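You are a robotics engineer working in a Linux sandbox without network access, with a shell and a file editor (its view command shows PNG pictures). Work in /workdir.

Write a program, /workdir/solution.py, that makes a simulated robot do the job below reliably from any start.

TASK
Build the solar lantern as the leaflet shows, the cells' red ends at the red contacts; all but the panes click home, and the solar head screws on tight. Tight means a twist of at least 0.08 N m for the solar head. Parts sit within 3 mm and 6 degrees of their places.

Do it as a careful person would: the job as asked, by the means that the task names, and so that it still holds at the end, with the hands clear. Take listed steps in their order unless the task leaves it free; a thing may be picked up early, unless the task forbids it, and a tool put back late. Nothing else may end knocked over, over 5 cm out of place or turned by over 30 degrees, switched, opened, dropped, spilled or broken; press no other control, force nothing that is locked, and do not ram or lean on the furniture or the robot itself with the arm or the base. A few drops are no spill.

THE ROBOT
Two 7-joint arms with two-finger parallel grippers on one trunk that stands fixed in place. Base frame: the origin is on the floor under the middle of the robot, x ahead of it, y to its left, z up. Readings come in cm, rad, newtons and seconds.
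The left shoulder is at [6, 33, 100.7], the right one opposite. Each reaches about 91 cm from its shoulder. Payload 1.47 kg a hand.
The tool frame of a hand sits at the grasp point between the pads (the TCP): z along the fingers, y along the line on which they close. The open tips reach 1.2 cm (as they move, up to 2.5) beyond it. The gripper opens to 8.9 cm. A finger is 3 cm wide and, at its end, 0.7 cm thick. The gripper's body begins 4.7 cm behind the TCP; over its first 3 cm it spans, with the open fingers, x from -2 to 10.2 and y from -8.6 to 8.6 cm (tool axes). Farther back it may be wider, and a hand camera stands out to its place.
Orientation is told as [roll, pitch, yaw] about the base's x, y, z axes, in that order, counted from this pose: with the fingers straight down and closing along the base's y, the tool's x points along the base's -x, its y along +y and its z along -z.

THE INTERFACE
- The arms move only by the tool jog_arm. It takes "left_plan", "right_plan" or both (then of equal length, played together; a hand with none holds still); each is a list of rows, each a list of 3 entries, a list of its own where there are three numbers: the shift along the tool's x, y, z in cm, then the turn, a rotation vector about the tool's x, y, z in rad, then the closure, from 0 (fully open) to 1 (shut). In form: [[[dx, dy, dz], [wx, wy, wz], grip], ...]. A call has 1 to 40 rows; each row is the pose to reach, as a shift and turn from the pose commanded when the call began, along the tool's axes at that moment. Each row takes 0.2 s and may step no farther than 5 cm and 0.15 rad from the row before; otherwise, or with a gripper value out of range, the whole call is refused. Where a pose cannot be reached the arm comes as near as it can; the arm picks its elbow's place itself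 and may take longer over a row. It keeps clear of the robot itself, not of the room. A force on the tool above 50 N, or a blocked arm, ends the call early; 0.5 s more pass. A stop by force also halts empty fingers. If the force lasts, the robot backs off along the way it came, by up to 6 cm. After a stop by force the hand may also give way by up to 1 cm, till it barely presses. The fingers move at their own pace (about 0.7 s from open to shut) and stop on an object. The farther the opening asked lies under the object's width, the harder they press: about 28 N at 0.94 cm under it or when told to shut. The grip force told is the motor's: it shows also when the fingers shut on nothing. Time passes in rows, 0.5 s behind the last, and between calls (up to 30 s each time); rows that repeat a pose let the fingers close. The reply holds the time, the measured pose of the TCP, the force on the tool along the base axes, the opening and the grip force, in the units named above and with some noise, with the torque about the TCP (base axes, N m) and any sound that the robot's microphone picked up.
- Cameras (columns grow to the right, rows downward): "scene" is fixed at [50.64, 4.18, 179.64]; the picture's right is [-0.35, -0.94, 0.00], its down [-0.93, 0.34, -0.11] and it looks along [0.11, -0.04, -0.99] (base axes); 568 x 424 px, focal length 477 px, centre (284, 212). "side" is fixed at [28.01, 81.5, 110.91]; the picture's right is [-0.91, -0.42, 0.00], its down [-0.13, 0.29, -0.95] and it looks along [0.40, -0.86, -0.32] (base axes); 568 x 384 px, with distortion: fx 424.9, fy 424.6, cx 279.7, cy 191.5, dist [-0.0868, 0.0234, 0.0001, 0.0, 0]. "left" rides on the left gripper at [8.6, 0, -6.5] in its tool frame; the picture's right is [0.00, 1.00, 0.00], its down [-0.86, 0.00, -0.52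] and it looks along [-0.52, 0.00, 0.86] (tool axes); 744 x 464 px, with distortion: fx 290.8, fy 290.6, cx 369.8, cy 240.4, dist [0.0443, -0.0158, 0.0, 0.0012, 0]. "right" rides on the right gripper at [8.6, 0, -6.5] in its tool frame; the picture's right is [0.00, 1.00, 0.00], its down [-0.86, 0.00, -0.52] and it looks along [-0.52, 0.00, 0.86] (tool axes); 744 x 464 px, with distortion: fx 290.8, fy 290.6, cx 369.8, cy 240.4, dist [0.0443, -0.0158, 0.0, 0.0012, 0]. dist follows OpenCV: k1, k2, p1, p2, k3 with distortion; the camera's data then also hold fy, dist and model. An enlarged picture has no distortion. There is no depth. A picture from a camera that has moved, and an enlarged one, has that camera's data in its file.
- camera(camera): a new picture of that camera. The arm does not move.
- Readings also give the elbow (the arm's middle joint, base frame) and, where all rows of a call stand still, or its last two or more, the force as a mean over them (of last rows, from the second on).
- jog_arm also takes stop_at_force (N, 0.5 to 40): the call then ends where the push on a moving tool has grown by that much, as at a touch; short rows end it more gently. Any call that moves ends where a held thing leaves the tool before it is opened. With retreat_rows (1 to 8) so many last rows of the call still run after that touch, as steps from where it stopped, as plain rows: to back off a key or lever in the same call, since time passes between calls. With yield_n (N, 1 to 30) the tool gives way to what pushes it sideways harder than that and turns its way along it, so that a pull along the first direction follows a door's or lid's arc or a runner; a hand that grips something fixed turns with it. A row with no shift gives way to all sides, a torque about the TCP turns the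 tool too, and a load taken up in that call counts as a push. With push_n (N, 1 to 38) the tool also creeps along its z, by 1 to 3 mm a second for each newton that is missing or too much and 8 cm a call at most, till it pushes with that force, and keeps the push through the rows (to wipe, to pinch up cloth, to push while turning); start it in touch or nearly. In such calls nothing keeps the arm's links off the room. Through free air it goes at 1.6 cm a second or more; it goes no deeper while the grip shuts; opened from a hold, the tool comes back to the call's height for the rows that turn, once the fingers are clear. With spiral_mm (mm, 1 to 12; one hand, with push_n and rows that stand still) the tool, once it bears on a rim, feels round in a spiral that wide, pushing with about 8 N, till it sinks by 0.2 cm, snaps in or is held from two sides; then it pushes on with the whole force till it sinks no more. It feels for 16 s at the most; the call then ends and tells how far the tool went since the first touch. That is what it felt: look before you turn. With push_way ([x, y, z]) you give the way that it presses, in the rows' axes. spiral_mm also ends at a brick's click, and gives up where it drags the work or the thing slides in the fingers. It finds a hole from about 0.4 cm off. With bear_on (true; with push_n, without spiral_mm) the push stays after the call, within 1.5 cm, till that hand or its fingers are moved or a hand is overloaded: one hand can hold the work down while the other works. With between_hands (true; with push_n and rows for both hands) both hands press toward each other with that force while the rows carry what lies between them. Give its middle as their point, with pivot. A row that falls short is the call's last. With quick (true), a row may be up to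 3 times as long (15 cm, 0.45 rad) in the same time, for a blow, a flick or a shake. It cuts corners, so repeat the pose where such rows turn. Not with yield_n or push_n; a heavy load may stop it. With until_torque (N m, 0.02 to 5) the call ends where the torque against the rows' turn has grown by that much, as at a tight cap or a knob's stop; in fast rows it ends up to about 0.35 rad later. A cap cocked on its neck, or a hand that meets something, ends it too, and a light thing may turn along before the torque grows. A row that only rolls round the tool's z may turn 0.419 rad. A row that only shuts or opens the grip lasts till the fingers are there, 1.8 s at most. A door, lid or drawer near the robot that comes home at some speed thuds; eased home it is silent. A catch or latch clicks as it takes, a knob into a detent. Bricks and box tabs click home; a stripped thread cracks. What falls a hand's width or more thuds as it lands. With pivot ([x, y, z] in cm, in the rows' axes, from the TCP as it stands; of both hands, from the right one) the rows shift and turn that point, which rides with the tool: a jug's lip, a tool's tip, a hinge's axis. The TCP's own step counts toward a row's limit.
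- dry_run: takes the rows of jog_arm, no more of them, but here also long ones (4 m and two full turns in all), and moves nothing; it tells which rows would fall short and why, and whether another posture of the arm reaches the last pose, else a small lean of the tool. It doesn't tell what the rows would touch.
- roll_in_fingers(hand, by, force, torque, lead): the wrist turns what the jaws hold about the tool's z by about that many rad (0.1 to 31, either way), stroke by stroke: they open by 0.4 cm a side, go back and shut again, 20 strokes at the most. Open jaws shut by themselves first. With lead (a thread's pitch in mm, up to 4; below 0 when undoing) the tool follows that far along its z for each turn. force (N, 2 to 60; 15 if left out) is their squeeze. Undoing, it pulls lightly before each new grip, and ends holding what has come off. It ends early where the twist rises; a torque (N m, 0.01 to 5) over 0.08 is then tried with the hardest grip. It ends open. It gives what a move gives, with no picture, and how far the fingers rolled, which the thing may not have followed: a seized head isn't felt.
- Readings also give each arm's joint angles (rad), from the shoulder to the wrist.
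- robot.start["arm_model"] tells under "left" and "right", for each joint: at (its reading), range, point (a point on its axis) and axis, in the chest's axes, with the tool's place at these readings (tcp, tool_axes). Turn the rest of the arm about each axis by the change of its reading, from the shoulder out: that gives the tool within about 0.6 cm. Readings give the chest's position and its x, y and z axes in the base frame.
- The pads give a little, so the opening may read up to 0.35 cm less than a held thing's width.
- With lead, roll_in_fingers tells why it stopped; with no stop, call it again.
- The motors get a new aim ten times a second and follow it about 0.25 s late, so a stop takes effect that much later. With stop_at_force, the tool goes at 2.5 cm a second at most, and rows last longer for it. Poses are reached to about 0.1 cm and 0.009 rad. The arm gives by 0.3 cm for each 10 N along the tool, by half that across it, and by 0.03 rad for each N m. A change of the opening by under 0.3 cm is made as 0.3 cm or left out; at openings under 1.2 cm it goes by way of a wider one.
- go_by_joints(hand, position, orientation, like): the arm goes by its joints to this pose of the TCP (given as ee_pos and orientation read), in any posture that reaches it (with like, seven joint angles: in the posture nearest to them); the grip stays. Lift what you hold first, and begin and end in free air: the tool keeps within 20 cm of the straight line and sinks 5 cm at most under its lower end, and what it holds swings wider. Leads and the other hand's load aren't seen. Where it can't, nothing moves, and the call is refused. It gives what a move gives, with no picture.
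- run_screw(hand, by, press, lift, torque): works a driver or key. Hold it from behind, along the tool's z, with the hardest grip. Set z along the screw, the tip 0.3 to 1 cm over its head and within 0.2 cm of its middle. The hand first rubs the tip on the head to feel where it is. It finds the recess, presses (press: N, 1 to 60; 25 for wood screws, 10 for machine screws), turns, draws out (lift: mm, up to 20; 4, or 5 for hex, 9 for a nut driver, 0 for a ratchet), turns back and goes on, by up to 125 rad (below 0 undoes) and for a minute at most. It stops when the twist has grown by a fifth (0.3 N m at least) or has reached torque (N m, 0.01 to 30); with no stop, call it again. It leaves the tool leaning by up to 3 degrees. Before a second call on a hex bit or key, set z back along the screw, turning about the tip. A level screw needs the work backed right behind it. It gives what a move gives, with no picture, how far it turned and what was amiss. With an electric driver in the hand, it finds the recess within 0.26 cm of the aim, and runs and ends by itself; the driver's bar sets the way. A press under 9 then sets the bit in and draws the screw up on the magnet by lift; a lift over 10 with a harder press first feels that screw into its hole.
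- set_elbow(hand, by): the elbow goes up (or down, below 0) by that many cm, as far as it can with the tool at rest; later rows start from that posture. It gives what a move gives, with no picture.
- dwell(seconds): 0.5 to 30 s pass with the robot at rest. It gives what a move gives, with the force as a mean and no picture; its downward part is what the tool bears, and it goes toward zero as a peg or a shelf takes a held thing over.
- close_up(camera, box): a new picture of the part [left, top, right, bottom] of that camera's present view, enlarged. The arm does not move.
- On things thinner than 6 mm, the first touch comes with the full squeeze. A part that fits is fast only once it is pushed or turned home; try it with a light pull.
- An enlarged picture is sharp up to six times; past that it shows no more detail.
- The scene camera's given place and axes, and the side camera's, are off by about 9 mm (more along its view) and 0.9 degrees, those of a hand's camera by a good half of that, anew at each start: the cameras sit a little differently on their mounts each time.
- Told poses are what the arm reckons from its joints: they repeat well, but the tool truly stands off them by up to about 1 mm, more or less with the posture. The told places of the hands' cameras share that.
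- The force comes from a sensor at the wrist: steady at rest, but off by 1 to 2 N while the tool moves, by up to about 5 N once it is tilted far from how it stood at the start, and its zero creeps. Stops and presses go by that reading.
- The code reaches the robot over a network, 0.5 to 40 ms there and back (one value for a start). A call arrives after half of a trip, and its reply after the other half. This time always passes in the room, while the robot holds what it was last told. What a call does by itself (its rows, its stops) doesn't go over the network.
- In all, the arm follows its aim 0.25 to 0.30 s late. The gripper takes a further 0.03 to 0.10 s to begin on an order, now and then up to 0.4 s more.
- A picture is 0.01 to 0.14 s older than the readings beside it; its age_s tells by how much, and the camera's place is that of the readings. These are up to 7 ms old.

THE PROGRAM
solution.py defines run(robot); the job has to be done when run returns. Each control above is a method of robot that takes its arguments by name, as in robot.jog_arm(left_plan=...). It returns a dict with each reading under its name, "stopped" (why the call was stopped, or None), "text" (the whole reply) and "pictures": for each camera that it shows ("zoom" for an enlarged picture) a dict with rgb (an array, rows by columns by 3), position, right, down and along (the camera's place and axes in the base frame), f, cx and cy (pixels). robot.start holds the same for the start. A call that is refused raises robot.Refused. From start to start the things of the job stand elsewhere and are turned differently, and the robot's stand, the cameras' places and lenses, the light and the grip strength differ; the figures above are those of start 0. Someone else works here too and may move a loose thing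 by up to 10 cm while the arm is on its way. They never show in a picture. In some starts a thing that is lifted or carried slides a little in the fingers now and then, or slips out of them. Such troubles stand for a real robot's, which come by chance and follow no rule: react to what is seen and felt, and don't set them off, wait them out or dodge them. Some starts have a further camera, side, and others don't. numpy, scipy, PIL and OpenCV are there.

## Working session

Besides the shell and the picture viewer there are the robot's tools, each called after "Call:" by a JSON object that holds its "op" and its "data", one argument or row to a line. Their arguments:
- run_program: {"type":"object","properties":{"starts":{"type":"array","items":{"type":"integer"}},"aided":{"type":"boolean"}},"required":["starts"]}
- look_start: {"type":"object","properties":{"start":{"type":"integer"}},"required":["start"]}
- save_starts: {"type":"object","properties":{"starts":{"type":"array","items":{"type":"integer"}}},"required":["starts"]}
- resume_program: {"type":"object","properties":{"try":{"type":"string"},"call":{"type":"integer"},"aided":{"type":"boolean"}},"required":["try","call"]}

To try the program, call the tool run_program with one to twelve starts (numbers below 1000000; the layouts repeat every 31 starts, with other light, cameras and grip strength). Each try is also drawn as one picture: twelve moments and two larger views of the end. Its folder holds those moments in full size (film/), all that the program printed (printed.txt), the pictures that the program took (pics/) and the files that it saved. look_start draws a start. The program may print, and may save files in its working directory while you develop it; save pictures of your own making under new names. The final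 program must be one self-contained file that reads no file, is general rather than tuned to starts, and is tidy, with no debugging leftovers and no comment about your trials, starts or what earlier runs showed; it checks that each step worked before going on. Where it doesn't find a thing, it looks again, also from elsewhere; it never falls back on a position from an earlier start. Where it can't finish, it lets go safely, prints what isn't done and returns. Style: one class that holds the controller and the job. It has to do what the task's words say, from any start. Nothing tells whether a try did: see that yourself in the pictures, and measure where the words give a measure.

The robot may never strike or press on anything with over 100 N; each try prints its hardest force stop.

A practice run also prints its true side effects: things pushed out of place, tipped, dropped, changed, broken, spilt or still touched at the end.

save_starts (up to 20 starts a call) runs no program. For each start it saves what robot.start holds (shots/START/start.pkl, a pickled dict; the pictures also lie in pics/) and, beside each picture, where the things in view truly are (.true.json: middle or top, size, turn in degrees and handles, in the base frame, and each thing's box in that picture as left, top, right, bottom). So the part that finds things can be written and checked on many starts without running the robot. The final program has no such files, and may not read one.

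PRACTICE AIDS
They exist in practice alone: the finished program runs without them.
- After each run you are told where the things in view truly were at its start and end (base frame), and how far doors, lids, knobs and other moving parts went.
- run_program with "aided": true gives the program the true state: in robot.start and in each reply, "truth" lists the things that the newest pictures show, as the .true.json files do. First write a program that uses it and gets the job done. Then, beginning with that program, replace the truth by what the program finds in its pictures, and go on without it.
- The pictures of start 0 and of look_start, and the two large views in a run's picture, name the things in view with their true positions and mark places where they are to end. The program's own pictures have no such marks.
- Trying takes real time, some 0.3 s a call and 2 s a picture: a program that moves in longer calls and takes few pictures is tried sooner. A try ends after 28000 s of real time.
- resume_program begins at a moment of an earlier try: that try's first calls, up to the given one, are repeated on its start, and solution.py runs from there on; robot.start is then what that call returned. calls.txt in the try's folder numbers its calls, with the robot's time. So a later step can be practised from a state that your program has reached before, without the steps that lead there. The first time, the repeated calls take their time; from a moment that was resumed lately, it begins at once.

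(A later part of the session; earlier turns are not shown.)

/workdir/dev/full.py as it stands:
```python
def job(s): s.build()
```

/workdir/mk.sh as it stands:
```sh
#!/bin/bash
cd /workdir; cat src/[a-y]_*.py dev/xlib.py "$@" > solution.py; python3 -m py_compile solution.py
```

```bash
cd /workdir && cat src/f_job.py
```

```text
    # -------------------------------------------------------------- handling

    def outline(self, *things):
        return np.vstack([carry(thing.pose @ thing.kind.box, CUBE) for thing in things])

    def pick(self, plan):
        hand, thing, width = plan.hand, plan.thing, plan.hold.width
        if thing is self.load:
            return
        expected = thing.pose
        self.fingers(hand, width + plan.slack)
        self.travel(hand, shift(z=HOVER) @ thing.pose @ plan.grip)
        subject = thing.home if thing.stowed and thing.kind is PANE else thing
        sway, height = 0.05 if subject.kind is POST else 0.002, 0.3 if thing.kind is CELL else 0.04
        spread = [0.3, 0.3, 0.1, 0.03, 0.03, 0.08] if thing.askew else [0.8, 0.8, height, sway, sway, 0.15]
        self.confirm(self.look(hand, self.outline(subject), 1.5), subject, spread)
        if np.linalg.norm((thing.pose - expected)[:3, 3]) > 1.2:
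            raise Mishap(f'the {thing.kind.name} has been moved')
        goal = thing.pose @ plan.grip
        self.move(hand, shift(z=HOVER - 0.8) @ goal)
        if thing.kind is CELL and thing.pose[2, 3] > self.table + 0.95:
            self.glide(hand, shift(z=0.5) @ goal, 0.5, stop_at_force=5)
            self.glide(hand, shift(z=-0.4) @ goal, 0.12, stop_at_force=2.5)
        else:
            self.glide(hand, goal, 0.5, stop_at_force=5)
        if self.tool(hand)[2, 3] > goal[2, 3] + (0.5 if thing.askew else 0.3):
            raise Mishap(f'the fingers met something over the {thing.kind.name}')
        self.fingers(hand, 0)
        if not self.pinches(width):
            self.fingers(hand, max(width + plan.slack, self.opening(hand) + RELEASE))
            self.lost = thing
            raise Mishap(f'the {thing.kind.name} is not between the pads')
        missed = six_of(inverse(self.tool(hand)) @ goal) * (1, 0, 1, 0, 1, 0)
        missed[1] = np.median(self.pad_offsets[hand][-5:])
        self.load, thing.grip, thing.hold = thing, step(missed) @ inverse(plan.grip), plan.hold
        thing.stowed = thing.askew = False
        self.rise(hand, plan.lift)

    def let_go(self, hand):
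        thing = self.load
        self.update(thing, self.tool(hand) @ thing.grip)
        self.fingers(hand, thing.hold.width + RELEASE)
        self.load = None
        tips = bounds(self.tool(hand) @ hand_boxes(thing.hold.width))[0][:, 2].min()
        self.rise(hand, max(HOVER, self.outline(thing)[:, 2].max() + 1 - tips))

    def set_down(self, plan):
        hand, thing = plan.hand, plan.thing
        self.travel(hand, shift(z=HOVER) @ plan.target @ inverse(thing.grip))
        self.confirm_load([self.look_at_load()])
        goal = plan.target @ inverse(thing.grip)
        self.move(hand, shift(z=1.5) @ goal, 0.5, stop_at_force=5)
        self.glide(hand, shift(z=-0.4) @ goal, 0.2, stop_at_force=3)
        self.let_go(hand)
        self.update(thing, plan.target)
        self.confirm(self.look(hand, self.outline(thing), 1.5), thing, [0.8, 0.8, 0.1, 0.005, 0.005, 0.15])

    def align(self, hand, seat):
        """Brings the part right over its seat, by pictures that show both; gives the tool's pose with the part seated."""
        thing = self.load
        for _ in range(4):
            views = [self.look_at_load(self.base)]
            if not thing.hold.drop:
                self.confirm(views[0], self.base, NUDGED)
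            self.confirm_load(views + (self.side_views(thing) if thing.kind is PANE else []))
            target = self.base.pose @ seat
            if not thing.kind.turns:
                target = target @ turn(z=heading(inverse(target) @ thing.pose))
            goal = target @ inverse(thing.grip)
            error = six_of(inverse(shift(z=thing.kind.lead) @ target) @ thing.pose)
            self.note(f'align {thing.kind.name}', error)
            if np.linalg.norm((target - thing.pose)[:2, 3]) < 0.08 and np.linalg.norm(error[3:]) < 0.02:
                break
            self.move(hand, shift(z=thing.kind.lead) @ goal)
        return goal

    def press(self, hand, force, **options):
        down = self.tool(hand)[2, :3] * -1
        return self.jog(hand, [np.zeros(6)] * 6, push_n=force, push_way=down.tolist(), **options)

    def lower(self, hand, goal, feel):
        """Lowers the part till it bears, feeling round for the way in if asked; tells whether it has entered its seat."""
        kind, drop = self.load.kind, self.load.hold.drop
        entered = 1.5 if kind is PANE else kind.snap + 0.25

        def height():
            return self.tool(hand)[2, 3] - goal[2, 3] - drop

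        self.glide(hand, shift(z=-0.2 - height()) @ self.tool(hand), 0.3, stop_at_force=4)
        self.note(f'touch {kind.name}', (self.tool(hand) - goal)[:3, 3])
        self.check_grip()
        if kind is PANE and entered < height() < kind.lead - drop - 2.5:
            self.glide(hand, shift(z=-0.2 - height()) @ self.tool(hand), 0.3, stop_at_force=10, yield_n=2)
            self.note(f'push {kind.name}', (self.tool(hand) - goal)[:3, 3])
        elif kind is not PANE and feel and height() > entered:
            self.press(hand, 8, spiral_mm=3)
            self.note(f'spiral {kind.name}', (self.tool(hand) - goal)[:3, 3])
        return height() < entered

    def click_home(self, hand):
        """Pushes the part home, ever harder till it has been heard to click; tells whether it did."""
        for force in (20, 30, 36):
            self.press(hand, force)
            self.note('press', force, self.tool(hand)[:3, 3], self.heard)
            if 'snap' in self.heard:
                return True
        return False

    def roll(self, hand, angle, **options):
        """Turns the head in the fingers; gives how far they rolled, and whether the twist rose to the torque asked for."""
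        text = self.call('roll_in_fingers', hand=hand, by=angle, lead=math.copysign(4, angle), force=30, **options)['text']
        self.closure[hand] = 1 - self.opening(hand) / WIDEST
        return float(re.search(r'rolled: (-?[\d.]+)', text)[1]), 'rose to the torque' in text

    def screw_tight(self, hand):
        """Turns the head on till the twist is well over what counts as tight; takes it off again if it binds within its first turn."""
        rolled, tight = self.roll(hand, 14, torque=0.15)
        if tight and rolled > 2 * PI:
            return True
        self.roll(hand, -14)
        self.fingers(hand, 0)
        return False

    def insert(self, plan):
        hand, thing, kind = plan.hand, plan.thing, plan.thing.kind
        thing.aim = inverse(self.base.pose) @ plan.target
        self.travel(hand, shift(z=kind.lead) @ plan.target @ inverse(thing.grip))
        for attempt, aside in enumerate((0, 0, 0.15, -0.15)):
            goal = self.align(hand, thing.aim @ shift(y=aside * (kind is PANE)))
            self.heard = ''
            if self.lower(hand, goal, kind is CELL or attempt > 0):
                if kind is PANE or (self.screw_tight(hand) if kind is HEAD else self.click_home(hand)):
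                    break
            self.rise(hand, goal[2, 3] + kind.lead - self.tool(hand)[2, 3])
        else:
            raise Mishap(f'the {kind.name} does not go in')
        self.let_go(hand)
        self.check_seated(hand, thing)
        thing.seat = thing.aim

    def check_seated(self, hand, thing):
        """Looks how the lantern stands now, and whether a part that gave no click is all the way in."""
        thing.pose = self.base.pose @ thing.aim
        view = self.look(hand, self.outline(thing, self.base), 0.8)
        lantern = self.fit(view, self.base, TURNED if thing.kind is HEAD else NUDGED)
        if lantern is not None:
            self.update(self.base, lantern)
        thing.pose = self.base.pose @ thing.aim
        if 'snap' not in self.heard:
            view = next(iter(self.side_views(thing)), view) if thing.kind is PANE else view
            play = 0.8 if thing.kind is HEAD else 0.002
            seen = self.fit(view, thing, [play, play, 1.0, 0.001, 0.001, 0.001])
            self.note(f'placed {thing.kind.name}', seen is not None and six_of(inverse(thing.pose) @ seen))
            if seen is None:
                self.lost = thing
                raise Mishap(f'the {thing.kind.name} is not in its seat')
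            if (seen - thing.pose)[2, 3] > 0.3:
                thing.pose, thing.askew = seen, True
                raise Mishap(f'the {thing.kind.name} stands too high')

    # -------------------------------------------------------------- the job

    def lay_aside(self, thing, keep_clear=()):
        plan = self.detour(thing, keep_clear=keep_clear)
        if plan is None:
            raise Mishap(f'the {thing.kind.name} cannot be laid aside')
        self.pick(plan)
        self.set_down(plan)

    def prepare_site(self):
        if self.load and self.load is not self.base:
            self.lay_aside(self.load)
        poses, in_the_way = self.building_site()
        for thing in in_the_way:
            self.lay_aside(thing, [poses[0] @ BASE.box])
        if poses:
            plan = self.plan(self.base, self.base.pose, poses, False)
            if plan is None:
                raise Mishap('the base is out of reach')
            self.pick(plan)
            self.set_down(plan)

    def fit_part(self, kind, seats):
        """Builds in one part of a kind, on the farthest free seat that it can be taken to, by way of the table if need be.

        A part in the hand goes first, then one that has fallen on the lantern, then one that has left its fixture.
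        """
        filled = np.array([thing.seat[:3, 3] for thing in self.lantern() if thing.kind is kind] + [(0, 0, -9)])
        free = sorted((seat for seat in seats if np.linalg.norm(filled - seat[:3, 3], axis=1).min() > 1), key=lambda seat: -(self.base.pose @ seat)[0, 3])
        free = [self.seats(kind, seat) for seat in free]
        loose = sorted((thing for thing in self.things if thing.kind is kind and thing.seat is None), key=lambda thing: -thing.pose[1, 3])
        loose = [self.load] if self.load else [thing for thing in loose if self.in_lantern(thing, thing.pose)] or loose
        for group in ([thing for thing in loose if thing.stowed == stowed] for stowed in (False, True)):
            plan = self.first_plan(group, free)
            if plan is None and group and (aside := self.detour(group[0], sum(free, []))):
                self.pick(aside)
                self.set_down(aside)
                plan = self.first_plan(group[:1], free)
            if plan:
                self.pick(plan)
                return self.insert(plan)
        raise Mishap(f'the {kind.name} lies so that it cannot be taken to its place')

    def recover(self, attempt):
        """After a mishap: lifts the hand clear, sees whether it still holds its part, and finds what has gone astray."""
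        if self.active and self.tool(self.active)[2, 3] < self.table + 25:
            self.rise(self.active, 3)
        if self.load:
            with contextlib.suppress(Mishap):
                self.confirm_load([self.look_at_load()])
        if self.lost:
            self.seek(self.lost)
            self.lost = None
        elif attempt > 1 and not self.unknown:
            self.review()

    def persist(self, action, *arguments):
        """Does a step of the job, recovering from mishaps and beginning it anew a few times."""
        for attempt in range(ATTEMPTS):
            try:
                if attempt:
                    self.recover(attempt)
                return action(*arguments)
            except Mishap as mishap:
                self.note('MISHAP', self.reply['clock'], mishap)
                if attempt == ATTEMPTS - 1:
                    raise

    def note(self, *a): pass

    def withdraw(self):
        """Lays down what the hand still holds, and takes both hands clear."""
        if self.load:
            with contextlib.suppress(Mishap):
                self.lay_aside(self.load)
        if self.load:
            self.glide(self.active, shift(z=self.table - self.tool(self.active)[2, 3]) @ self.tool(self.active), 1.0, stop_at_force=4)
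            self.let_go(self.active)
        for hand in HANDS:
            try:
                self.park(hand)
            except Mishap:
                self.glide(hand, shift(z=8) @ self.tool(hand))

    def build(self):
        """Does the whole job, or as much of it as can be done, and says what is left."""
        left = [kind for kind, seats in STEPS for _ in seats]
        try:
            self.persist(self.survey)
            self.persist(self.feel_table)
            self.persist(self.prepare_site)
            for kind, seats in STEPS:
                for _ in seats:
                    self.persist(self.fit_part, kind, seats)
                    left.remove(kind)
            print('The lantern is built.')
        except Mishap as mishap:
            print(f'Stopped: {mishap}. Not built in: {", ".join(kind.name for kind in left)}.')
        with contextlib.suppress(Mishap):
            self.withdraw()
```

```bash
cd /workdir && ./mk.sh dev/full.py && cat src/c_control.py
```

```text
class Mishap(Exception):
    """A step did not go as planned."""


@dataclasses.dataclass(eq=False)
class Thing:
    """Something on the table or in a hand."""
    kind: SimpleNamespace
    pose: np.ndarray
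    home: 'Thing' = None  # the fixture that it came in
    stowed: bool = False  # whether it is in that fixture
    askew: bool = False  # whether it has fallen and does not rest flat on the table
    seat: np.ndarray = None  # its pose in the base, once it is built in
    grip: np.ndarray = None  # its pose in the tool, while it is held
    aim: np.ndarray = None  # the seat that it was last taken to
    hold: SimpleNamespace = None  # the pinch by which it is held


class LanternBuilder:
    """The controller of the two arms, and the job."""

    def __init__(self, robot):
        self.robot = robot
        self.reply = robot.start
        self.closure = dict.fromkeys(HANDS, 0.0)
        self.mount_error = dict.fromkeys(HANDS, np.eye(4))
        self.reading_error = dict.fromkeys(HANDS, np.zeros(6))
        self.pad_offsets = {hand: [0.0] for hand in HANDS}
        self.sights = []
        self.heard = ''
        self.table = 74.0
        self.front = None
        self.room = []
        self.unknown = [cuboid((25, 110), (-70, 70), (0, self.table + 15))]
        self.things = []
        self.base = None
        self.load = None
        self.lost = None
        self.active = None

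    # -------------------------------------------------------------- readings

    def call(self, control, **arguments):
        try:
            self.reply = {**self.reply, **getattr(self.robot, control)(**arguments)}
        except self.robot.Refused as refusal:
            raise Mishap(str(refusal)) from refusal
        self.heard += ''.join(line for line in self.reply['text'].splitlines() if line.startswith('heard'))
        return self.reply

    def reading(self, hand, name):
        return np.array(self.reply[f'{hand}_{name}'], float)

    def told_tool(self, hand):
        pose = shift(*self.reading(hand, 'ee_pos'))
        pose[:3, :3] = Rotation.from_euler('xyz', self.reading(hand, 'orientation')).as_matrix()
        return pose @ DOWN

    def tool(self, hand):
        """The tool's pose, in agreement with where its camera was told to be in the last picture."""
        told, error = self.told_tool(hand), self.reading_error[hand]
        pose = turn(*error[3:]) @ told
        pose[:3, 3] = told[:3, 3] + error[:3]
        return pose

    def opening(self, hand):
        return round(float(self.reading(hand, 'grip_width')), 2)

    def holds(self, hand):
        return self.load is not None and hand == self.active

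    # -------------------------------------------------------------- kinematics

    def shoulder(self, hand):
        return np.add(self.robot.start['chest position'], self.robot.start['arm_model'][hand]['point'][0])

    def arm(self, hand, angles):
        """The tool's pose and the joints' points and axes at these joint angles."""
        model = self.robot.start['arm_model'][hand]
        rotation, origin = np.eye(3), np.array(self.robot.start['chest position'], float)
        points, axes = np.array(model['point']), unit(np.array(model['axis']))
        for k, change in enumerate(angles - np.array(model['at'])):
            joint = cv2.Rodrigues(axes[k] * change)[0]
            moved = rotation @ (points[k] - joint @ points[k])
            points[k], axes[k] = rotation @ points[k] + origin, rotation @ axes[k]
            rotation, origin = rotation @ joint, origin + moved
        pose = shift(*(rotation @ model['tcp'] + origin))
        pose[:3, :3] = rotation @ np.array(model['tool_axes']).T
        return pose, points, axes

    def posture(self, hand, pose):
        """Joint angles for the pose with the elbow straight up, or None where the arm would be near a limit."""
        wrist = carry(pose, [0, 0, -24.7]) - self.shoulder(hand)
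        if np.linalg.norm(wrist) > 73:
            return None
        angles = np.array([math.atan2(wrist[1], wrist[0]) * self.robot.start['arm_model'][hand]['axis'][0][2], 0.3, 0, 1.7, 0, 1.0, 0])
        at, _, axes = self.arm(hand, angles)
        angles[6] = heading(inverse(at) @ pose) * (axes[6] @ at[:3, 2])
        free = [0, 1, 3, 4, 5, 6]
        for _ in range(20):
            at, points, axes = self.arm(hand, angles)
            error = np.r_[(pose[:3, 3] - at[:3, 3]) / 30, cv2.Rodrigues(pose[:3, :3] @ at[:3, :3].T)[0].ravel()]
            if np.abs(error).max() < 5e-4:
                angles[6] = wrap(angles[6])
                roomy = 0.62 < angles[3] < 2.9 and 0.2 < angles[5] < 2.7 and abs(angles[4]) < 2.4 and abs(angles[6]) < 2.9
                return angles if roomy else None
            jacobian = np.vstack([np.cross(axes, at[:3, 3] - points).T / 30, axes.T])[:, free]
            change = jacobian.T @ np.linalg.solve(jacobian @ jacobian.T + 1e-3 * np.eye(6), error)
            angles[free] += change * min(1.0, 0.5 / np.abs(change).max())
        return None

    def body(self, hand, angles, opening):
        """The tool's pose, and boxes round the hand, the forearm and the elbow."""
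        pose, points, axes = self.arm(hand, angles)
        forearm, elbow = limb(points[5], points[3], axes[5], 11), limb(points[3], points[2], axes[3], 12.5)
        return pose, np.concatenate([pose @ hand_boxes(opening), [forearm, elbow]])

    def obstacles(self, hand, without=(), parked=True):
        """Boxes round the room, the things on the table and the other arm, be it parked or where it is."""
        other = OTHER[hand]
        angles = self.posture(other, PARK[other]) if parked else self.reading(other, 'joint angles')
        return np.array([*self.room, *self.unknown, *self.body(other, angles, WIDEST)[1], *self.boxes(without)])

    def boxes(self, without=()):
        return [thing.pose @ thing.kind.box for thing in self.others(without)]

    # -------------------------------------------------------------- motion

    def jog(self, hand, steps, **options):
        """Plays steps (shift and rotation vector in the tool's axes) as rows; gives the reason of a stop, if any."""
        rows = [[list(map(float, six[:3])), list(map(float, six[3:])), self.closure[hand]] for six in steps]
        return self.call('jog_arm', **{f'{hand}_plan': rows}, **options)['stopped']

    def glide(self, hand, goal, pace=3.0, **options):
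        """Goes straight to the goal, by pace cm a row at most; gives the reason of a stop, if any."""
        change = six_of(inverse(self.tool(hand)) @ goal)
        count = min(math.ceil(max(np.linalg.norm(change[:3]) / pace, np.linalg.norm(change[3:]) / 0.1, 1e-6)), 39)
        return self.jog(hand, [change * share / count for share in np.r_[np.arange(count) + 0.5, count]], **options)

    def move(self, hand, goal, pace=3.0, **options):
        stopped = self.glide(hand, goal, pace, **options)
        if stopped:
            raise Mishap(stopped)

    def rise(self, hand, height):
        self.move(hand, shift(z=height) @ self.tool(hand), 1.5)

    def swing(self, hand, pose, angles, splits=2):
        """Goes to the pose by the joints, in two halves if it is refused in one go."""
        try:
            stopped = self.call('go_by_joints', hand=hand, position=pose[:3, 3].tolist(), like=angles.tolist(),
                                orientation=Rotation.from_matrix((pose @ DOWN)[:3, :3]).as_euler('xyz').tolist())['stopped']
        except Mishap:
            if not splits:
                raise
            self.note('split swing', self.reading(hand, 'joint angles'), angles)
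            halfway = (self.reading(hand, 'joint angles') + angles) / 2
            self.swing(hand, self.arm(hand, halfway)[0], halfway, splits - 1)
            return self.swing(hand, pose, angles, splits - 1)
        if stopped:
            raise Mishap(stopped)

    def fingers(self, hand, opening):
        self.closure[hand] = float(np.clip(1 - opening / WIDEST, 0, 1))
        self.jog(hand, [np.zeros(6)] * 2)

    def route(self, hand, goal):
        """The lowest clear way to the goal: the poses after rising and before sinking, and the posture for the second."""
        opening, load = self.opening(hand), self.load if self.holds(hand) else None
        carried = np.array([load.grip @ load.kind.box] if load else np.zeros((0, 4, 4)))
        obstacles = self.obstacles(hand, [load], parked=False)
        ends = [(self.tool(hand), self.reading(hand, 'joint angles')), (goal, self.posture(hand, goal))]
        allowance = max(0.0, 0.8 - clearance(self.body(hand, ends[0][1], opening)[1][-2:], obstacles))

        def gap(angles):
            """The least clearance; links that begin in a tight spot may stay as near as they are."""
            pose, boxes = self.body(hand, angles, opening)
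            return min(clearance(np.concatenate([boxes[:-2], pose @ carried]), obstacles), clearance(boxes[-2:], obstacles) + allowance)

        def clear(first, last, margin):
            count = math.ceil(np.abs(last - first) @ (35, 35, 20, 20, 10, 12, 5) + 1e-6)
            near = gap(first) - 0.25, gap(last) - 0.25
            return all(gap(first + (last - first) * k / count) > min(margin, near[0] + 0.2 * k, near[1] + 0.2 * (count - k))
                       for k in range(1, count))

        @functools.cache
        def station(end, margin, height, pull):
            """The pose and posture over an end, drawn toward the shoulder by pull for each cm of lift; None if they are blocked."""
            pose, below = ends[end]
            lift = max(0.0, self.table + height - bounds(pose @ np.concatenate([hand_boxes(opening), carried]))[0][:, 2].min())
            pose = shift(*unit((self.shoulder(hand) - pose[:3, 3])[:2]) * pull * lift, lift) @ pose
            angles = self.posture(hand, pose) if lift else below
            least = margin / 3 if end else min(margin / 3, gap(below) - 0.01 + (gap(below) < 0))
            return (pose, angles) if angles is not None and gap(angles) > least and clear(below, angles, 0) else None

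        pulls = sorted(itertools.product((0, 0.4, 0.8, -0.4), repeat=2), key=lambda pair: np.abs(pair).sum())
        for margin, height, pair in itertools.product((1.5, 0.5), np.arange(7.5, 48, 2.5), pulls) if ends[1][1] is not None else ():
            up, over = (station(end, margin, height, pull) for end, pull in enumerate(pair))
            if up and over and clear(up[1], over[1], margin):
                return up[0], *over
        raise Mishap('there is no clear way for the arm')

    def convey(self, hand, goal):
        """Takes the hand to the goal over whatever is in the way."""
        up, over, angles = self.route(hand, goal)
        if np.linalg.norm((up - self.tool(hand))[:3, 3]) > 0.1:
            self.move(hand, up)
        self.swing(hand, over, angles)
        if np.linalg.norm((over - goal)[:3, 3]) > 0.1:
            self.move(hand, goal, stop_at_force=8)

    def park(self, hand):
        if np.abs(self.tool(hand) - PARK[hand]).max() > 0.5:
            self.convey(hand, PARK[hand])

    def travel(self, hand, goal):
        """Parks the other hand, then takes this one to the goal."""
        self.park(OTHER[hand])
        if self.load is None:
            self.active = hand
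        self.convey(hand, goal)

    # -------------------------------------------------------------- pictures

    def look(self, hand, points=None, margin=1.0):
        """A picture of the hand's camera, enlarged to the points with a margin in cm."""
        lens = self.robot.start['pictures'][hand]
        size = np.array(lens['rgb'].shape[1::-1], float)
        low, high = np.zeros(2), size
        if points is not None:
            local = carry(inverse(self.tool(hand) @ MOUNT @ self.mount_error[hand]), points)
            depth = np.maximum(local[:, 2:], 2.0)
            slopes = np.clip(np.vstack([(local[:, :2] - margin) / depth, (local[:, :2] + margin) / depth]), -1.3, 1.3)
            square = (slopes ** 2).sum(1, keepdims=True)
            pixels = slopes * (1 + lens['dist'][0] * square + lens['dist'][1] * square ** 2) * lens['f'] + (lens['cx'], lens['cy'])
            low, high = np.clip(pixels.min(0), 0, size), np.clip(pixels.max(0), 0, size)
            span = size * np.clip(((high - low) / size).max(), 1 / 6, 1)
            low = np.clip((low + high - span) / 2, 0, size - span)
            high = low + span
        picture = self.call('close_up', camera=hand, box=[round(v) for v in (*low, *high)])['pictures']['zoom']
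        told = shift(*picture['position'])
        told[:3, :3] = Rotation.from_matrix(np.c_[picture['right'], picture['down'], picture['along']]).as_matrix()
        tool, read = told @ inverse(MOUNT), self.told_tool(hand)
        self.reading_error[hand] = np.r_[tool[:3, 3] - read[:3, 3], six_of(tool @ inverse(read))[3:]]
        opening = self.load.hold.width + 0.2 if self.holds(hand) else self.opening(hand)
        return make_view(picture, hand, told, self.mount_error[hand], opening, self.table)

    def viewpoint(self, hand, point, distance, ways, parked=True):
        """A pose from which the hand's camera points at the point from that far: the first of the ways (bearing,
        outward tilt and yaw of the tool) that is within reach and clear, or None."""
        obstacles = self.obstacles(hand, [self.load] if parked else [], parked)
        for bearing, tilt, yaw in ways:
            pose = turn(z=bearing) @ turn(y=-tilt) @ turn(z=yaw) @ DOWN
            pose[:3, 3] = point - carry(pose @ MOUNT, unit(np.array([0, -0.15, 1])) * distance)
            angles = self.posture(hand, pose)
            if angles is not None and clearance(self.body(hand, angles, WIDEST)[1], obstacles) > (1.5 if parked else 2.9):
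                return pose
        return None

    def bearing(self, hand, point):
        return math.atan2(*(point - self.shoulder(hand))[1::-1])

    def gaze(self, hand, point, distance, yaws):
        """Points the hand's camera at the point, with the tool as upright as the arm allows; tells whether it could."""
        pose = self.viewpoint(hand, point, distance, itertools.product([self.bearing(hand, point)], np.arange(0, 1.0, 0.15), yaws))
        if pose is not None:
            self.travel(hand, pose)
        return pose is not None

    def side_views(self, pane):
        """The picture, if it can be had, that the free hand takes of the lantern and of the face of a pane in or over it.

        The camera's pose is corrected so that the picture agrees with where the lantern is known to be.
        """
        hand, point = OTHER[self.active], pane.pose[:3, 3]
        bearings = [self.bearing(hand, point) + swing for swing in (0, 0.3, -0.3, 0.6, -0.6, 0.9, -0.9)]
        ways = [(bearing, tilt, 0) for bearing in bearings for tilt in (0.6, 0.45, 0.75) if abs(math.sin(bearing - heading(pane.pose))) > 0.55]
        if np.abs(self.tool(hand) - PARK[hand]).max() < 0.5:
            pose = self.viewpoint(hand, point, 36, ways, parked=False)
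            if pose is None:
                return []
            self.convey(hand, pose)
        view = self.look(hand, self.outline(pane, self.base), 1.5)
        view.blockers.append(([planes_of(solid) for solid in finger_solids(self.opening(self.active), 0.15)], self.tool(self.active)))
        seen = self.fit(view, self.base, [0.4, 0.4, 0.4, 0.004, 0.004, 0.004])
        if seen is None:
            return []
        view.pose = self.base.pose @ inverse(seen) @ view.pose
        return [view]
```

```bash
cd /workdir && cat src/d_see.py
```

```text
    # -------------------------------------------------------------- knowing where things are

    def add(self, kind, pose=UPRIGHT, home=None):
        self.things.append(Thing(kind, pose, home, home is not None))
        return self.things[-1]

    def lantern(self):
        return [thing for thing in self.things if thing.seat is not None]

    def in_lantern(self, thing, pose):
        """Tells whether a loose thing in that pose lies in or on the lantern."""
        return thing is not self.base and clearance(pose[None] @ thing.kind.box, self.base.pose[None] @ cuboid((-5.6, 5.6), (-5.6, 5.6), (0, 25))) < 0

    def carried_by(self, thing):
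        """The thing and all that is built into it or stands in it."""
        if thing is self.base:
            return self.lantern()
        return [other for other in self.things if other is thing or other.stowed and other.home is thing]

    def update(self, thing, pose):
        change = pose @ inverse(thing.pose)
        for member in self.carried_by(thing):
            member.pose = change @ member.pose

    def others(self, without):
        return [thing for thing in self.things if thing not in without]

    def blockers(self, around, without=()):
        """The solids of the things near a pose, which may hide it."""
        return [(thing.kind.model.solids, thing.pose) for thing in self.others(without) if np.linalg.norm((thing.pose - around)[:2, 3]) < 22]

    def model_of(self, members):
        """One wire model of several things, in the frame of the first."""
        return assembled([(member.kind.model, inverse(members[0].pose) @ member.pose) for member in members])

    def find(self, views, thing, region, floor=0.0):
        """Where in the region, that high over the table, the pictures may show a thing: scores and poses, the best first."""
        kind, members = thing.kind, self.carried_by(thing)
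        model, obstacles = self.model_of(members), self.others(members + [thing.home] * (kind is CELL))
        bare = [masked(view, [(other.kind.model.corners, other.pose) for other in obstacles], 0) for view in views]
        found = []
        for rest in kind.rests:
            lie = shift(z=self.table + floor) @ resting(kind, rest)
            reach = np.maximum(np.ptp(carry(lie, kind.model.corners), axis=0)[:2] / 8, 1.0)
            for colours, pose in likely_poses(bare, kind, lie, region, self.room + [other.pose @ other.kind.box for other in obstacles]):
                frame = pose @ inverse(lie) @ shift(z=self.table)
                pose, support = refit(views, model, pose, frame, [*reach, 0.01, 0.001, 0.001, 0.2], self.blockers(pose, members))
                self.note('    cand', kind.name, pose[:3, 3], support, colours)
                found.append((support + colours, pose))
        return sorted(found, key=lambda each: -each[0])

    def wide_view(self, hand):
        """A picture of all that the hand's camera sees, with the fingers out of the way if they are empty."""
        if self.closure[hand] > 0 and not self.holds(hand):
            self.fingers(hand, WIDEST)
        return self.look(hand)

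    def peer(self, point, yaws):
        """A picture of the table round a point, by the nearer hand that is free; as a list, empty if none can be had."""
        for hand in sorted(HANDS, key=lambda hand: abs(point[1] - self.shoulder(hand)[1])):
            with contextlib.suppress(Mishap):
                if not self.holds(hand) and self.gaze(hand, np.r_[point[:2], self.table], 36, yaws):
                    return [self.wide_view(hand)]
        return []

    def locate(self, views, thing, region, floor=0.0):
        """Puts a thing where the pictures show it, after a closer look if they leave a doubt; tells whether it was found."""
        found = self.find(views, thing, region, floor) if views else []
        sure = found[:1] if found and found[0][0] > 0.3 + max([0.8] + [score for score, _ in found[1:]]) else []
        for score, pose in found[:3]:
            if not sure and score > 0.6:
                point = (pose @ thing.kind.box)[:2, 3]
                close = self.peer(point, (PI, 2.2, -2.2))
                sure = [each for each in self.find(close, thing, (point - 5, point + 5), floor) if each[0] > 1.0] if close else []
        if sure:
            pose, turns = sure[0][1], thing.kind.turns if sure[0][1][2, 2] > 0.9 else 0
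            alike = [pose @ turn(z=2 * PI * k / turns) for k in range(turns)] or [pose]
            self.update(thing, min(alike, key=lambda each: np.abs(each - thing.pose)[:3, :3].sum()))
        return bool(sure)

    def overview(self, offset):
        """Pictures of the table, two by each hand."""
        views = []
        for hand, side in zip(HANDS, (1, -1)):
            for x, tilt in ((48, 0.3), (66, 0.6)):
                with contextlib.suppress(Mishap):
                    self.travel(hand, shift(x - abs(offset) / 2, side * (21 - offset), self.table + 33) @ turn(y=-tilt) @ turn(z=PI) @ DOWN)
                    views.append(self.wide_view(hand))
        return views

    def search(self, views, kind, floor=0.0):
        """Finds a new thing, with what stands in it, in the pictures of the table, taking more of them from elsewhere if need be."""
        thing = self.add(kind)
        for slot in kind.slots:
            self.add(kind.holds, slot, thing)
        for offset in (None, 12, -6):
            if offset is not None:
                views += self.overview(offset)
            if any(self.locate(some, thing, WORKSPACE, floor) for some in ([[view] for view in views[:-5:-1]] if kind is BASE else [views[-4:]])):
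                return thing
        raise Mishap(f'the {kind.name} is not to be seen')

    def survey(self):
        """Finds the base, calibrates the cameras on it, then finds the room's edges and all other things."""
        self.things = []
        views = self.overview(0)
        self.room = room_boxes(views, self.table)
        self.base = self.search(views, BASE)
        self.base.seat = np.eye(4)
        self.sights = self.sight_base()
        self.calibrate(0.15)
        for view in views:
            view.pose = view.told @ self.mount_error[view.hand]
        self.room = room_boxes(views, self.table)
        self.front = straight_edge(views, shift(22, 5, self.table), 38, 70)
        for kind in (ROOF, RACK, HOLDER):
            self.search(views, kind)
        cells = [self.search(views, CELL, 0.5) for _ in range(2)]
        middle = np.mean([cell.pose[:3, 3] for cell in cells], axis=0)
        rest = self.add(REST, shift(*middle[:2], self.table) @ turn(z=heading(cells[0].pose, 2)))
        for cell in cells:
            cell.home = rest
        for kind in (COVER, HEAD, CANDLE):
            self.search(views, kind)
        self.unknown = []

    def sight_base(self):
        """Looks at the base from several sides; gives for each picture the hand, its camera's told pose and the base's pose in that camera."""
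        sights = []
        for hand in HANDS[::-1]:
            for yaw in (-0.7, -2.0, 2.0, 0.7):
                if self.gaze(hand, self.base.pose[:3, 3] + (0, 0, 2), 38, [yaw]):
                    view = self.look(hand, [self.base.pose[:3, 3] + (0, 0, 2)], 10)
                    pose, support = refit([view], BASE.model, self.base.pose, self.base.pose, [1.8, 1.8, 1.2, 0.03, 0.03, 0.08])
                    if not sights:
                        pose = toward_contacts(view, pose)
                        self.base.pose = self.base.pose @ turn(z=heading(inverse(self.base.pose) @ pose))
                        pose, support = refit([view], BASE.model, pose, pose, [0.5, 0.5, 0.5, 0.03, 0.03, 0.03])
                    if support > 0.5:
                        sights.append((hand, view.told, inverse(view.pose) @ pose))
        if min(sum(sight[0] == hand for sight in sights) for hand in HANDS) < 2:
            raise Mishap('the base is not seen well enough to calibrate the cameras')
        return sights

    def calibrate(self, doubt):
        """Works out how the cameras sit, where the base is and how high the table, which is known within the doubt."""
        guess = shift(*self.base.pose[:2, 3], self.table) @ turn(z=heading(self.base.pose))

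        def misfit(values):
            errors, base = dict(zip(HANDS, values[:12].reshape(2, 6))), guess @ step(values[12:])
            return np.concatenate([six_of(inverse(base) @ told @ step(errors[hand]) @ seen) / (0.04, 0.04, 0.05, 0.005, 0.005, 0.003)
                                   for hand, told, seen in self.sights] +
                                  [error / (0.5, 0.5, 0.5, 0.01, 0.01, 0.01) for error in errors.values()] +
                                  [values[14:17] / (doubt, 0.002, 0.002)])

        values = optimize.least_squares(misfit, optimize.least_squares(misfit, np.zeros(18)).x, loss='soft_l1').x
        self.mount_error = dict(zip(HANDS, map(step, values[:12].reshape(2, 6))))
        self.base.pose = guess @ step(values[12:] * (1, 1, 1, 0, 0, 1))
        self.table = self.base.pose[2, 3]

    def feel_table(self):
        """Touches a free spot of the table with the finger tips, and corrects the cameras and all heights by what it feels."""
        spots, inland, reach = self.table_spots()
        space = np.minimum(distance_from([*self.room, *self.boxes()], spots), inland)
        poses = [shift(*spots[k], self.table + tip_depth(0)) @ turn(z=yaw) @ DOWN
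                 for k in np.argsort(0.1 * np.abs(reach['left'] - 50) - np.minimum(space, 5))[:100] for yaw in (PI, 2, -2)]
        obstacles = self.obstacles('left')
        pose = next((pose for pose in poses if self.strain('left', pose, HOVER, 0, obstacles) < 1.5), poses[0])
        self.fingers('left', 0)
        self.travel('left', shift(z=HOVER) @ pose)
        self.move('left', shift(z=1.2) @ pose, 0.5, stop_at_force=5)
        if not self.glide('left', shift(z=-1.2) @ pose, 0.1, stop_at_force=2.5):
            raise Mishap('the table is not felt where it was seen')
        change = self.tool('left')[2, 3] - pose[2, 3]
        self.table += change
        for thing in self.things:
            thing.pose = shift(z=change) @ thing.pose
        self.calibrate(0.003)
        self.note('  TABLE', change, self.table, *[six_of(e) * [1, 1, 1, 100, 100, 100] for e in self.mount_error.values()], self.base.pose[:3, 3])
        self.rise('left', HOVER)

    def fit(self, view, thing, spread, least=0.45):
        """The pose of a thing, with what is built into it, near where it should be; None if it is not there."""
        members = self.lantern() if thing is self.base else [thing]
        centre = (thing.pose @ thing.kind.box)[:3, 3]
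        frame = thing.pose if abs(thing.pose[2, 2]) > 0.9 else shift(*centre) @ turn(z=heading(thing.pose, 2))
        pose, support = refit([view], self.model_of(members), thing.pose, frame, spread, self.blockers(thing.pose, members))
        return pose if support > least else None

    def confirm(self, view, thing, spread):
        """Updates a thing's pose from a picture; it counts as lost if it is not there."""
        pose = self.fit(view, thing, spread)
        if pose is None:
            self.lost = thing
            raise Mishap(f'the {thing.kind.name} is not where it was')
        self.update(thing, pose)

    def look_at_load(self, *others):
        hand, load = self.active, self.load
        self.update(load, self.tool(hand) @ load.grip)
        return self.look(hand, self.outline(load, *others), 1.2)

    def pinches(self, width):
        """Tells whether the opening fits a part of that width."""
        return -min(0.45, width / 2) < self.opening(self.active) - width < 0.25

    def check_grip(self):
        """A part that is no longer between the pads is lost, somewhere under the hand."""
        load = self.load
        if not self.pinches(load.hold.width):
            self.update(load, self.tool(self.active) @ load.grip)
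            self.update(load, shift(z=self.table - self.outline(load)[:, 2].min()) @ load.pose)
            self.load, self.lost = None, load
            raise Mishap(f'the {load.kind.name} has left the hand')

    def confirm_load(self, views):
        """Fits the part in the hand, which may have slid between the pads or left them.

        Across the pads a pane shows too little of itself; there it lies where the hand's other parts were seen to lie.
        """
        self.check_grip()
        load, tool = self.load, self.tool(self.active)
        frame, blockers = tool @ shift(z=tip_depth(load.hold.width) - 0.7), self.blockers(tool, self.carried_by(load))
        across = np.array([1, 0.001, 1, 0.001, 1, 0.001] if load.hold is BY_FACES else [1] * 6)
        pose, support = refit(views, load.kind.model, tool @ load.grip, frame, across * [0.1, 0.08, 0.06, 0.01, 0.005, 0.02], blockers)
        if load.hold is not BY_FACES or len(views) > 1:
            slid, borne_out = refit(views, load.kind.model, tool @ load.grip, frame, across * [1.2, 0.08, 1.2, 0.015, 0.2, 0.03], blockers)
            pose = slid if borne_out > support + 0.06 else pose
        self.update(load, pose)
        load.grip = inverse(tool) @ pose
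        if load.kind in (CELL, COVER, POST):
            self.pad_offsets[self.active].append(load.grip[1, 3])

    def likely_places(self, thing):
        """The free slots of a part's fixture and the seat that it was bound for; each with a spread and a name."""
        filled = np.array([other.pose[:3, 3] for other in self.others([thing])])
        slots = [thing.home.pose @ slot for slot in thing.home.kind.slots] if thing.home else []
        places = [(pose, [0.15, 0.15, 0.1, 0.04, 0.04, 0.03], 'stowed') for pose in slots if np.linalg.norm(filled - pose[:3, 3], axis=1).min() > 1]
        if thing.aim is not None:
            places.append((shift(z=thing.kind.snap) @ self.base.pose @ thing.aim, [0.2, 0.2, 0.8, 0.02, 0.02, 0.02], 'on its seat'))
        return places

    def inspect(self, thing, point):
        """Looks at the table round a point from three sides, and finds the thing there; tells whether it did."""
        views = [view for yaws in ((1.2, 2.0, 0.6), (-1.2, -2.0, -0.6), (PI, 2.2, -2.2)) for view in self.peer(point, yaws)]
        if views and thing is self.base and (pose := self.fit(views[-1], thing, TURNED, 0.6)) is not None:
            self.update(thing, pose)
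            return True
        if len(views) < 2 or thing.kind in (BASE, HOLDER, RACK):
            return self.locate(views, thing, (point - 20, point + 20))
        if thing.kind in (POST, PANE) and self.fit(views[-1], thing.home, NUDGED) is None:
            self.locate(views, thing.home, (point - 25, point + 25))
        beyond = [*self.room, self.front @ cuboid((-200, 0.5), (-200, 200), (-1, 0))]
        return self.recognise([over_table(view, beyond, self.table) for view in views], thing, point)

    def recognise(self, views, thing, point):
        """Finds a part near a point, be it flat on the table, in a likely place or askew on other things; tells whether it did."""
        kind, found = thing.kind, []
        tumbled, filling = tumbled_poses(views, kind, self.others([thing]), np.r_[point, self.table])
        flat = [(pose, [0.01, 0.01, 0.01, 0.001, 0.001, 0.001], 'flat') for _, pose in self.find(views, thing, (point - 20, point + 20))[:2]]
        guesses = flat + [(pose, [0.5, 0.5, 0.5, 0.12, 0.12, 0.2], 'askew') for pose in tumbled]
        if kind is POST:
            guesses += [(pose @ shift(z=12.1) @ turn(y=PI), np.add(spread, (0, 0, 0.8, 0, 0, 0)), how) for pose, spread, how in guesses[:5]]
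        for pose, spread, how in guesses + self.likely_places(thing):
            pose, support = refit(views, kind.model, pose, pose @ shift(*kind.box[:3, 3]), spread, self.blockers(pose, [thing]))
            if support > 0.5 and carry(pose, kind.model.corners)[:, 2].min() > self.table - 0.4:
                found.append((support + 0.5 * filling(pose) + 0.05 * pose[2, 2] + 0.07 * (how != 'askew'), pose, how))
            self.note('    any', kind.name, how, (pose @ kind.box)[:3, 3], pose[:3, 2], support, filling(pose))
        score, pose, how = max(found, key=lambda each: each[0], default=(0, None, None))
        if score < 0.85:
            return False
        if not kind.turns and pose[2, 2] < 0.9:
            pose = pose @ turn(z=math.atan2(-pose[2, 1], -pose[2, 0]))
        thing.pose, thing.stowed, thing.askew = pose, how == 'stowed', how in ('askew', 'on its seat')
        return True

    def seek(self, thing):
        """Finds a thing that is not where it should be: near there first, then all over the table."""
        thing.stowed = False
        if self.inspect(thing, (thing.pose @ thing.kind.box)[:2, 3]):
            return
        for offset in (0, 12):
            for _, pose in self.find(self.overview(offset), thing, WORKSPACE)[:2]:
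                if self.inspect(thing, (pose @ thing.kind.box)[:2, 3]):
                    return
        raise Mishap(f'the {thing.kind.name} is not to be seen')

    def review(self):
        """Looks over the table, and finds again whatever has left its place."""
        views = self.overview(0)
        for thing in self.others([self.load, *self.lantern()[1:]]):
            members = self.carried_by(thing)
            support = fine_fit(views, self.model_of(members), thing.pose, thing.pose, [0.1] * 3 + [0.01] * 3, self.blockers(thing.pose, members))[1]
            self.note('  review', thing.kind.name, support)
            if support < 0.4 and not thing.stowed and thing.kind is not REST:
                self.locate(views, thing, WORKSPACE, 0.25 * (thing.kind is CELL))
```

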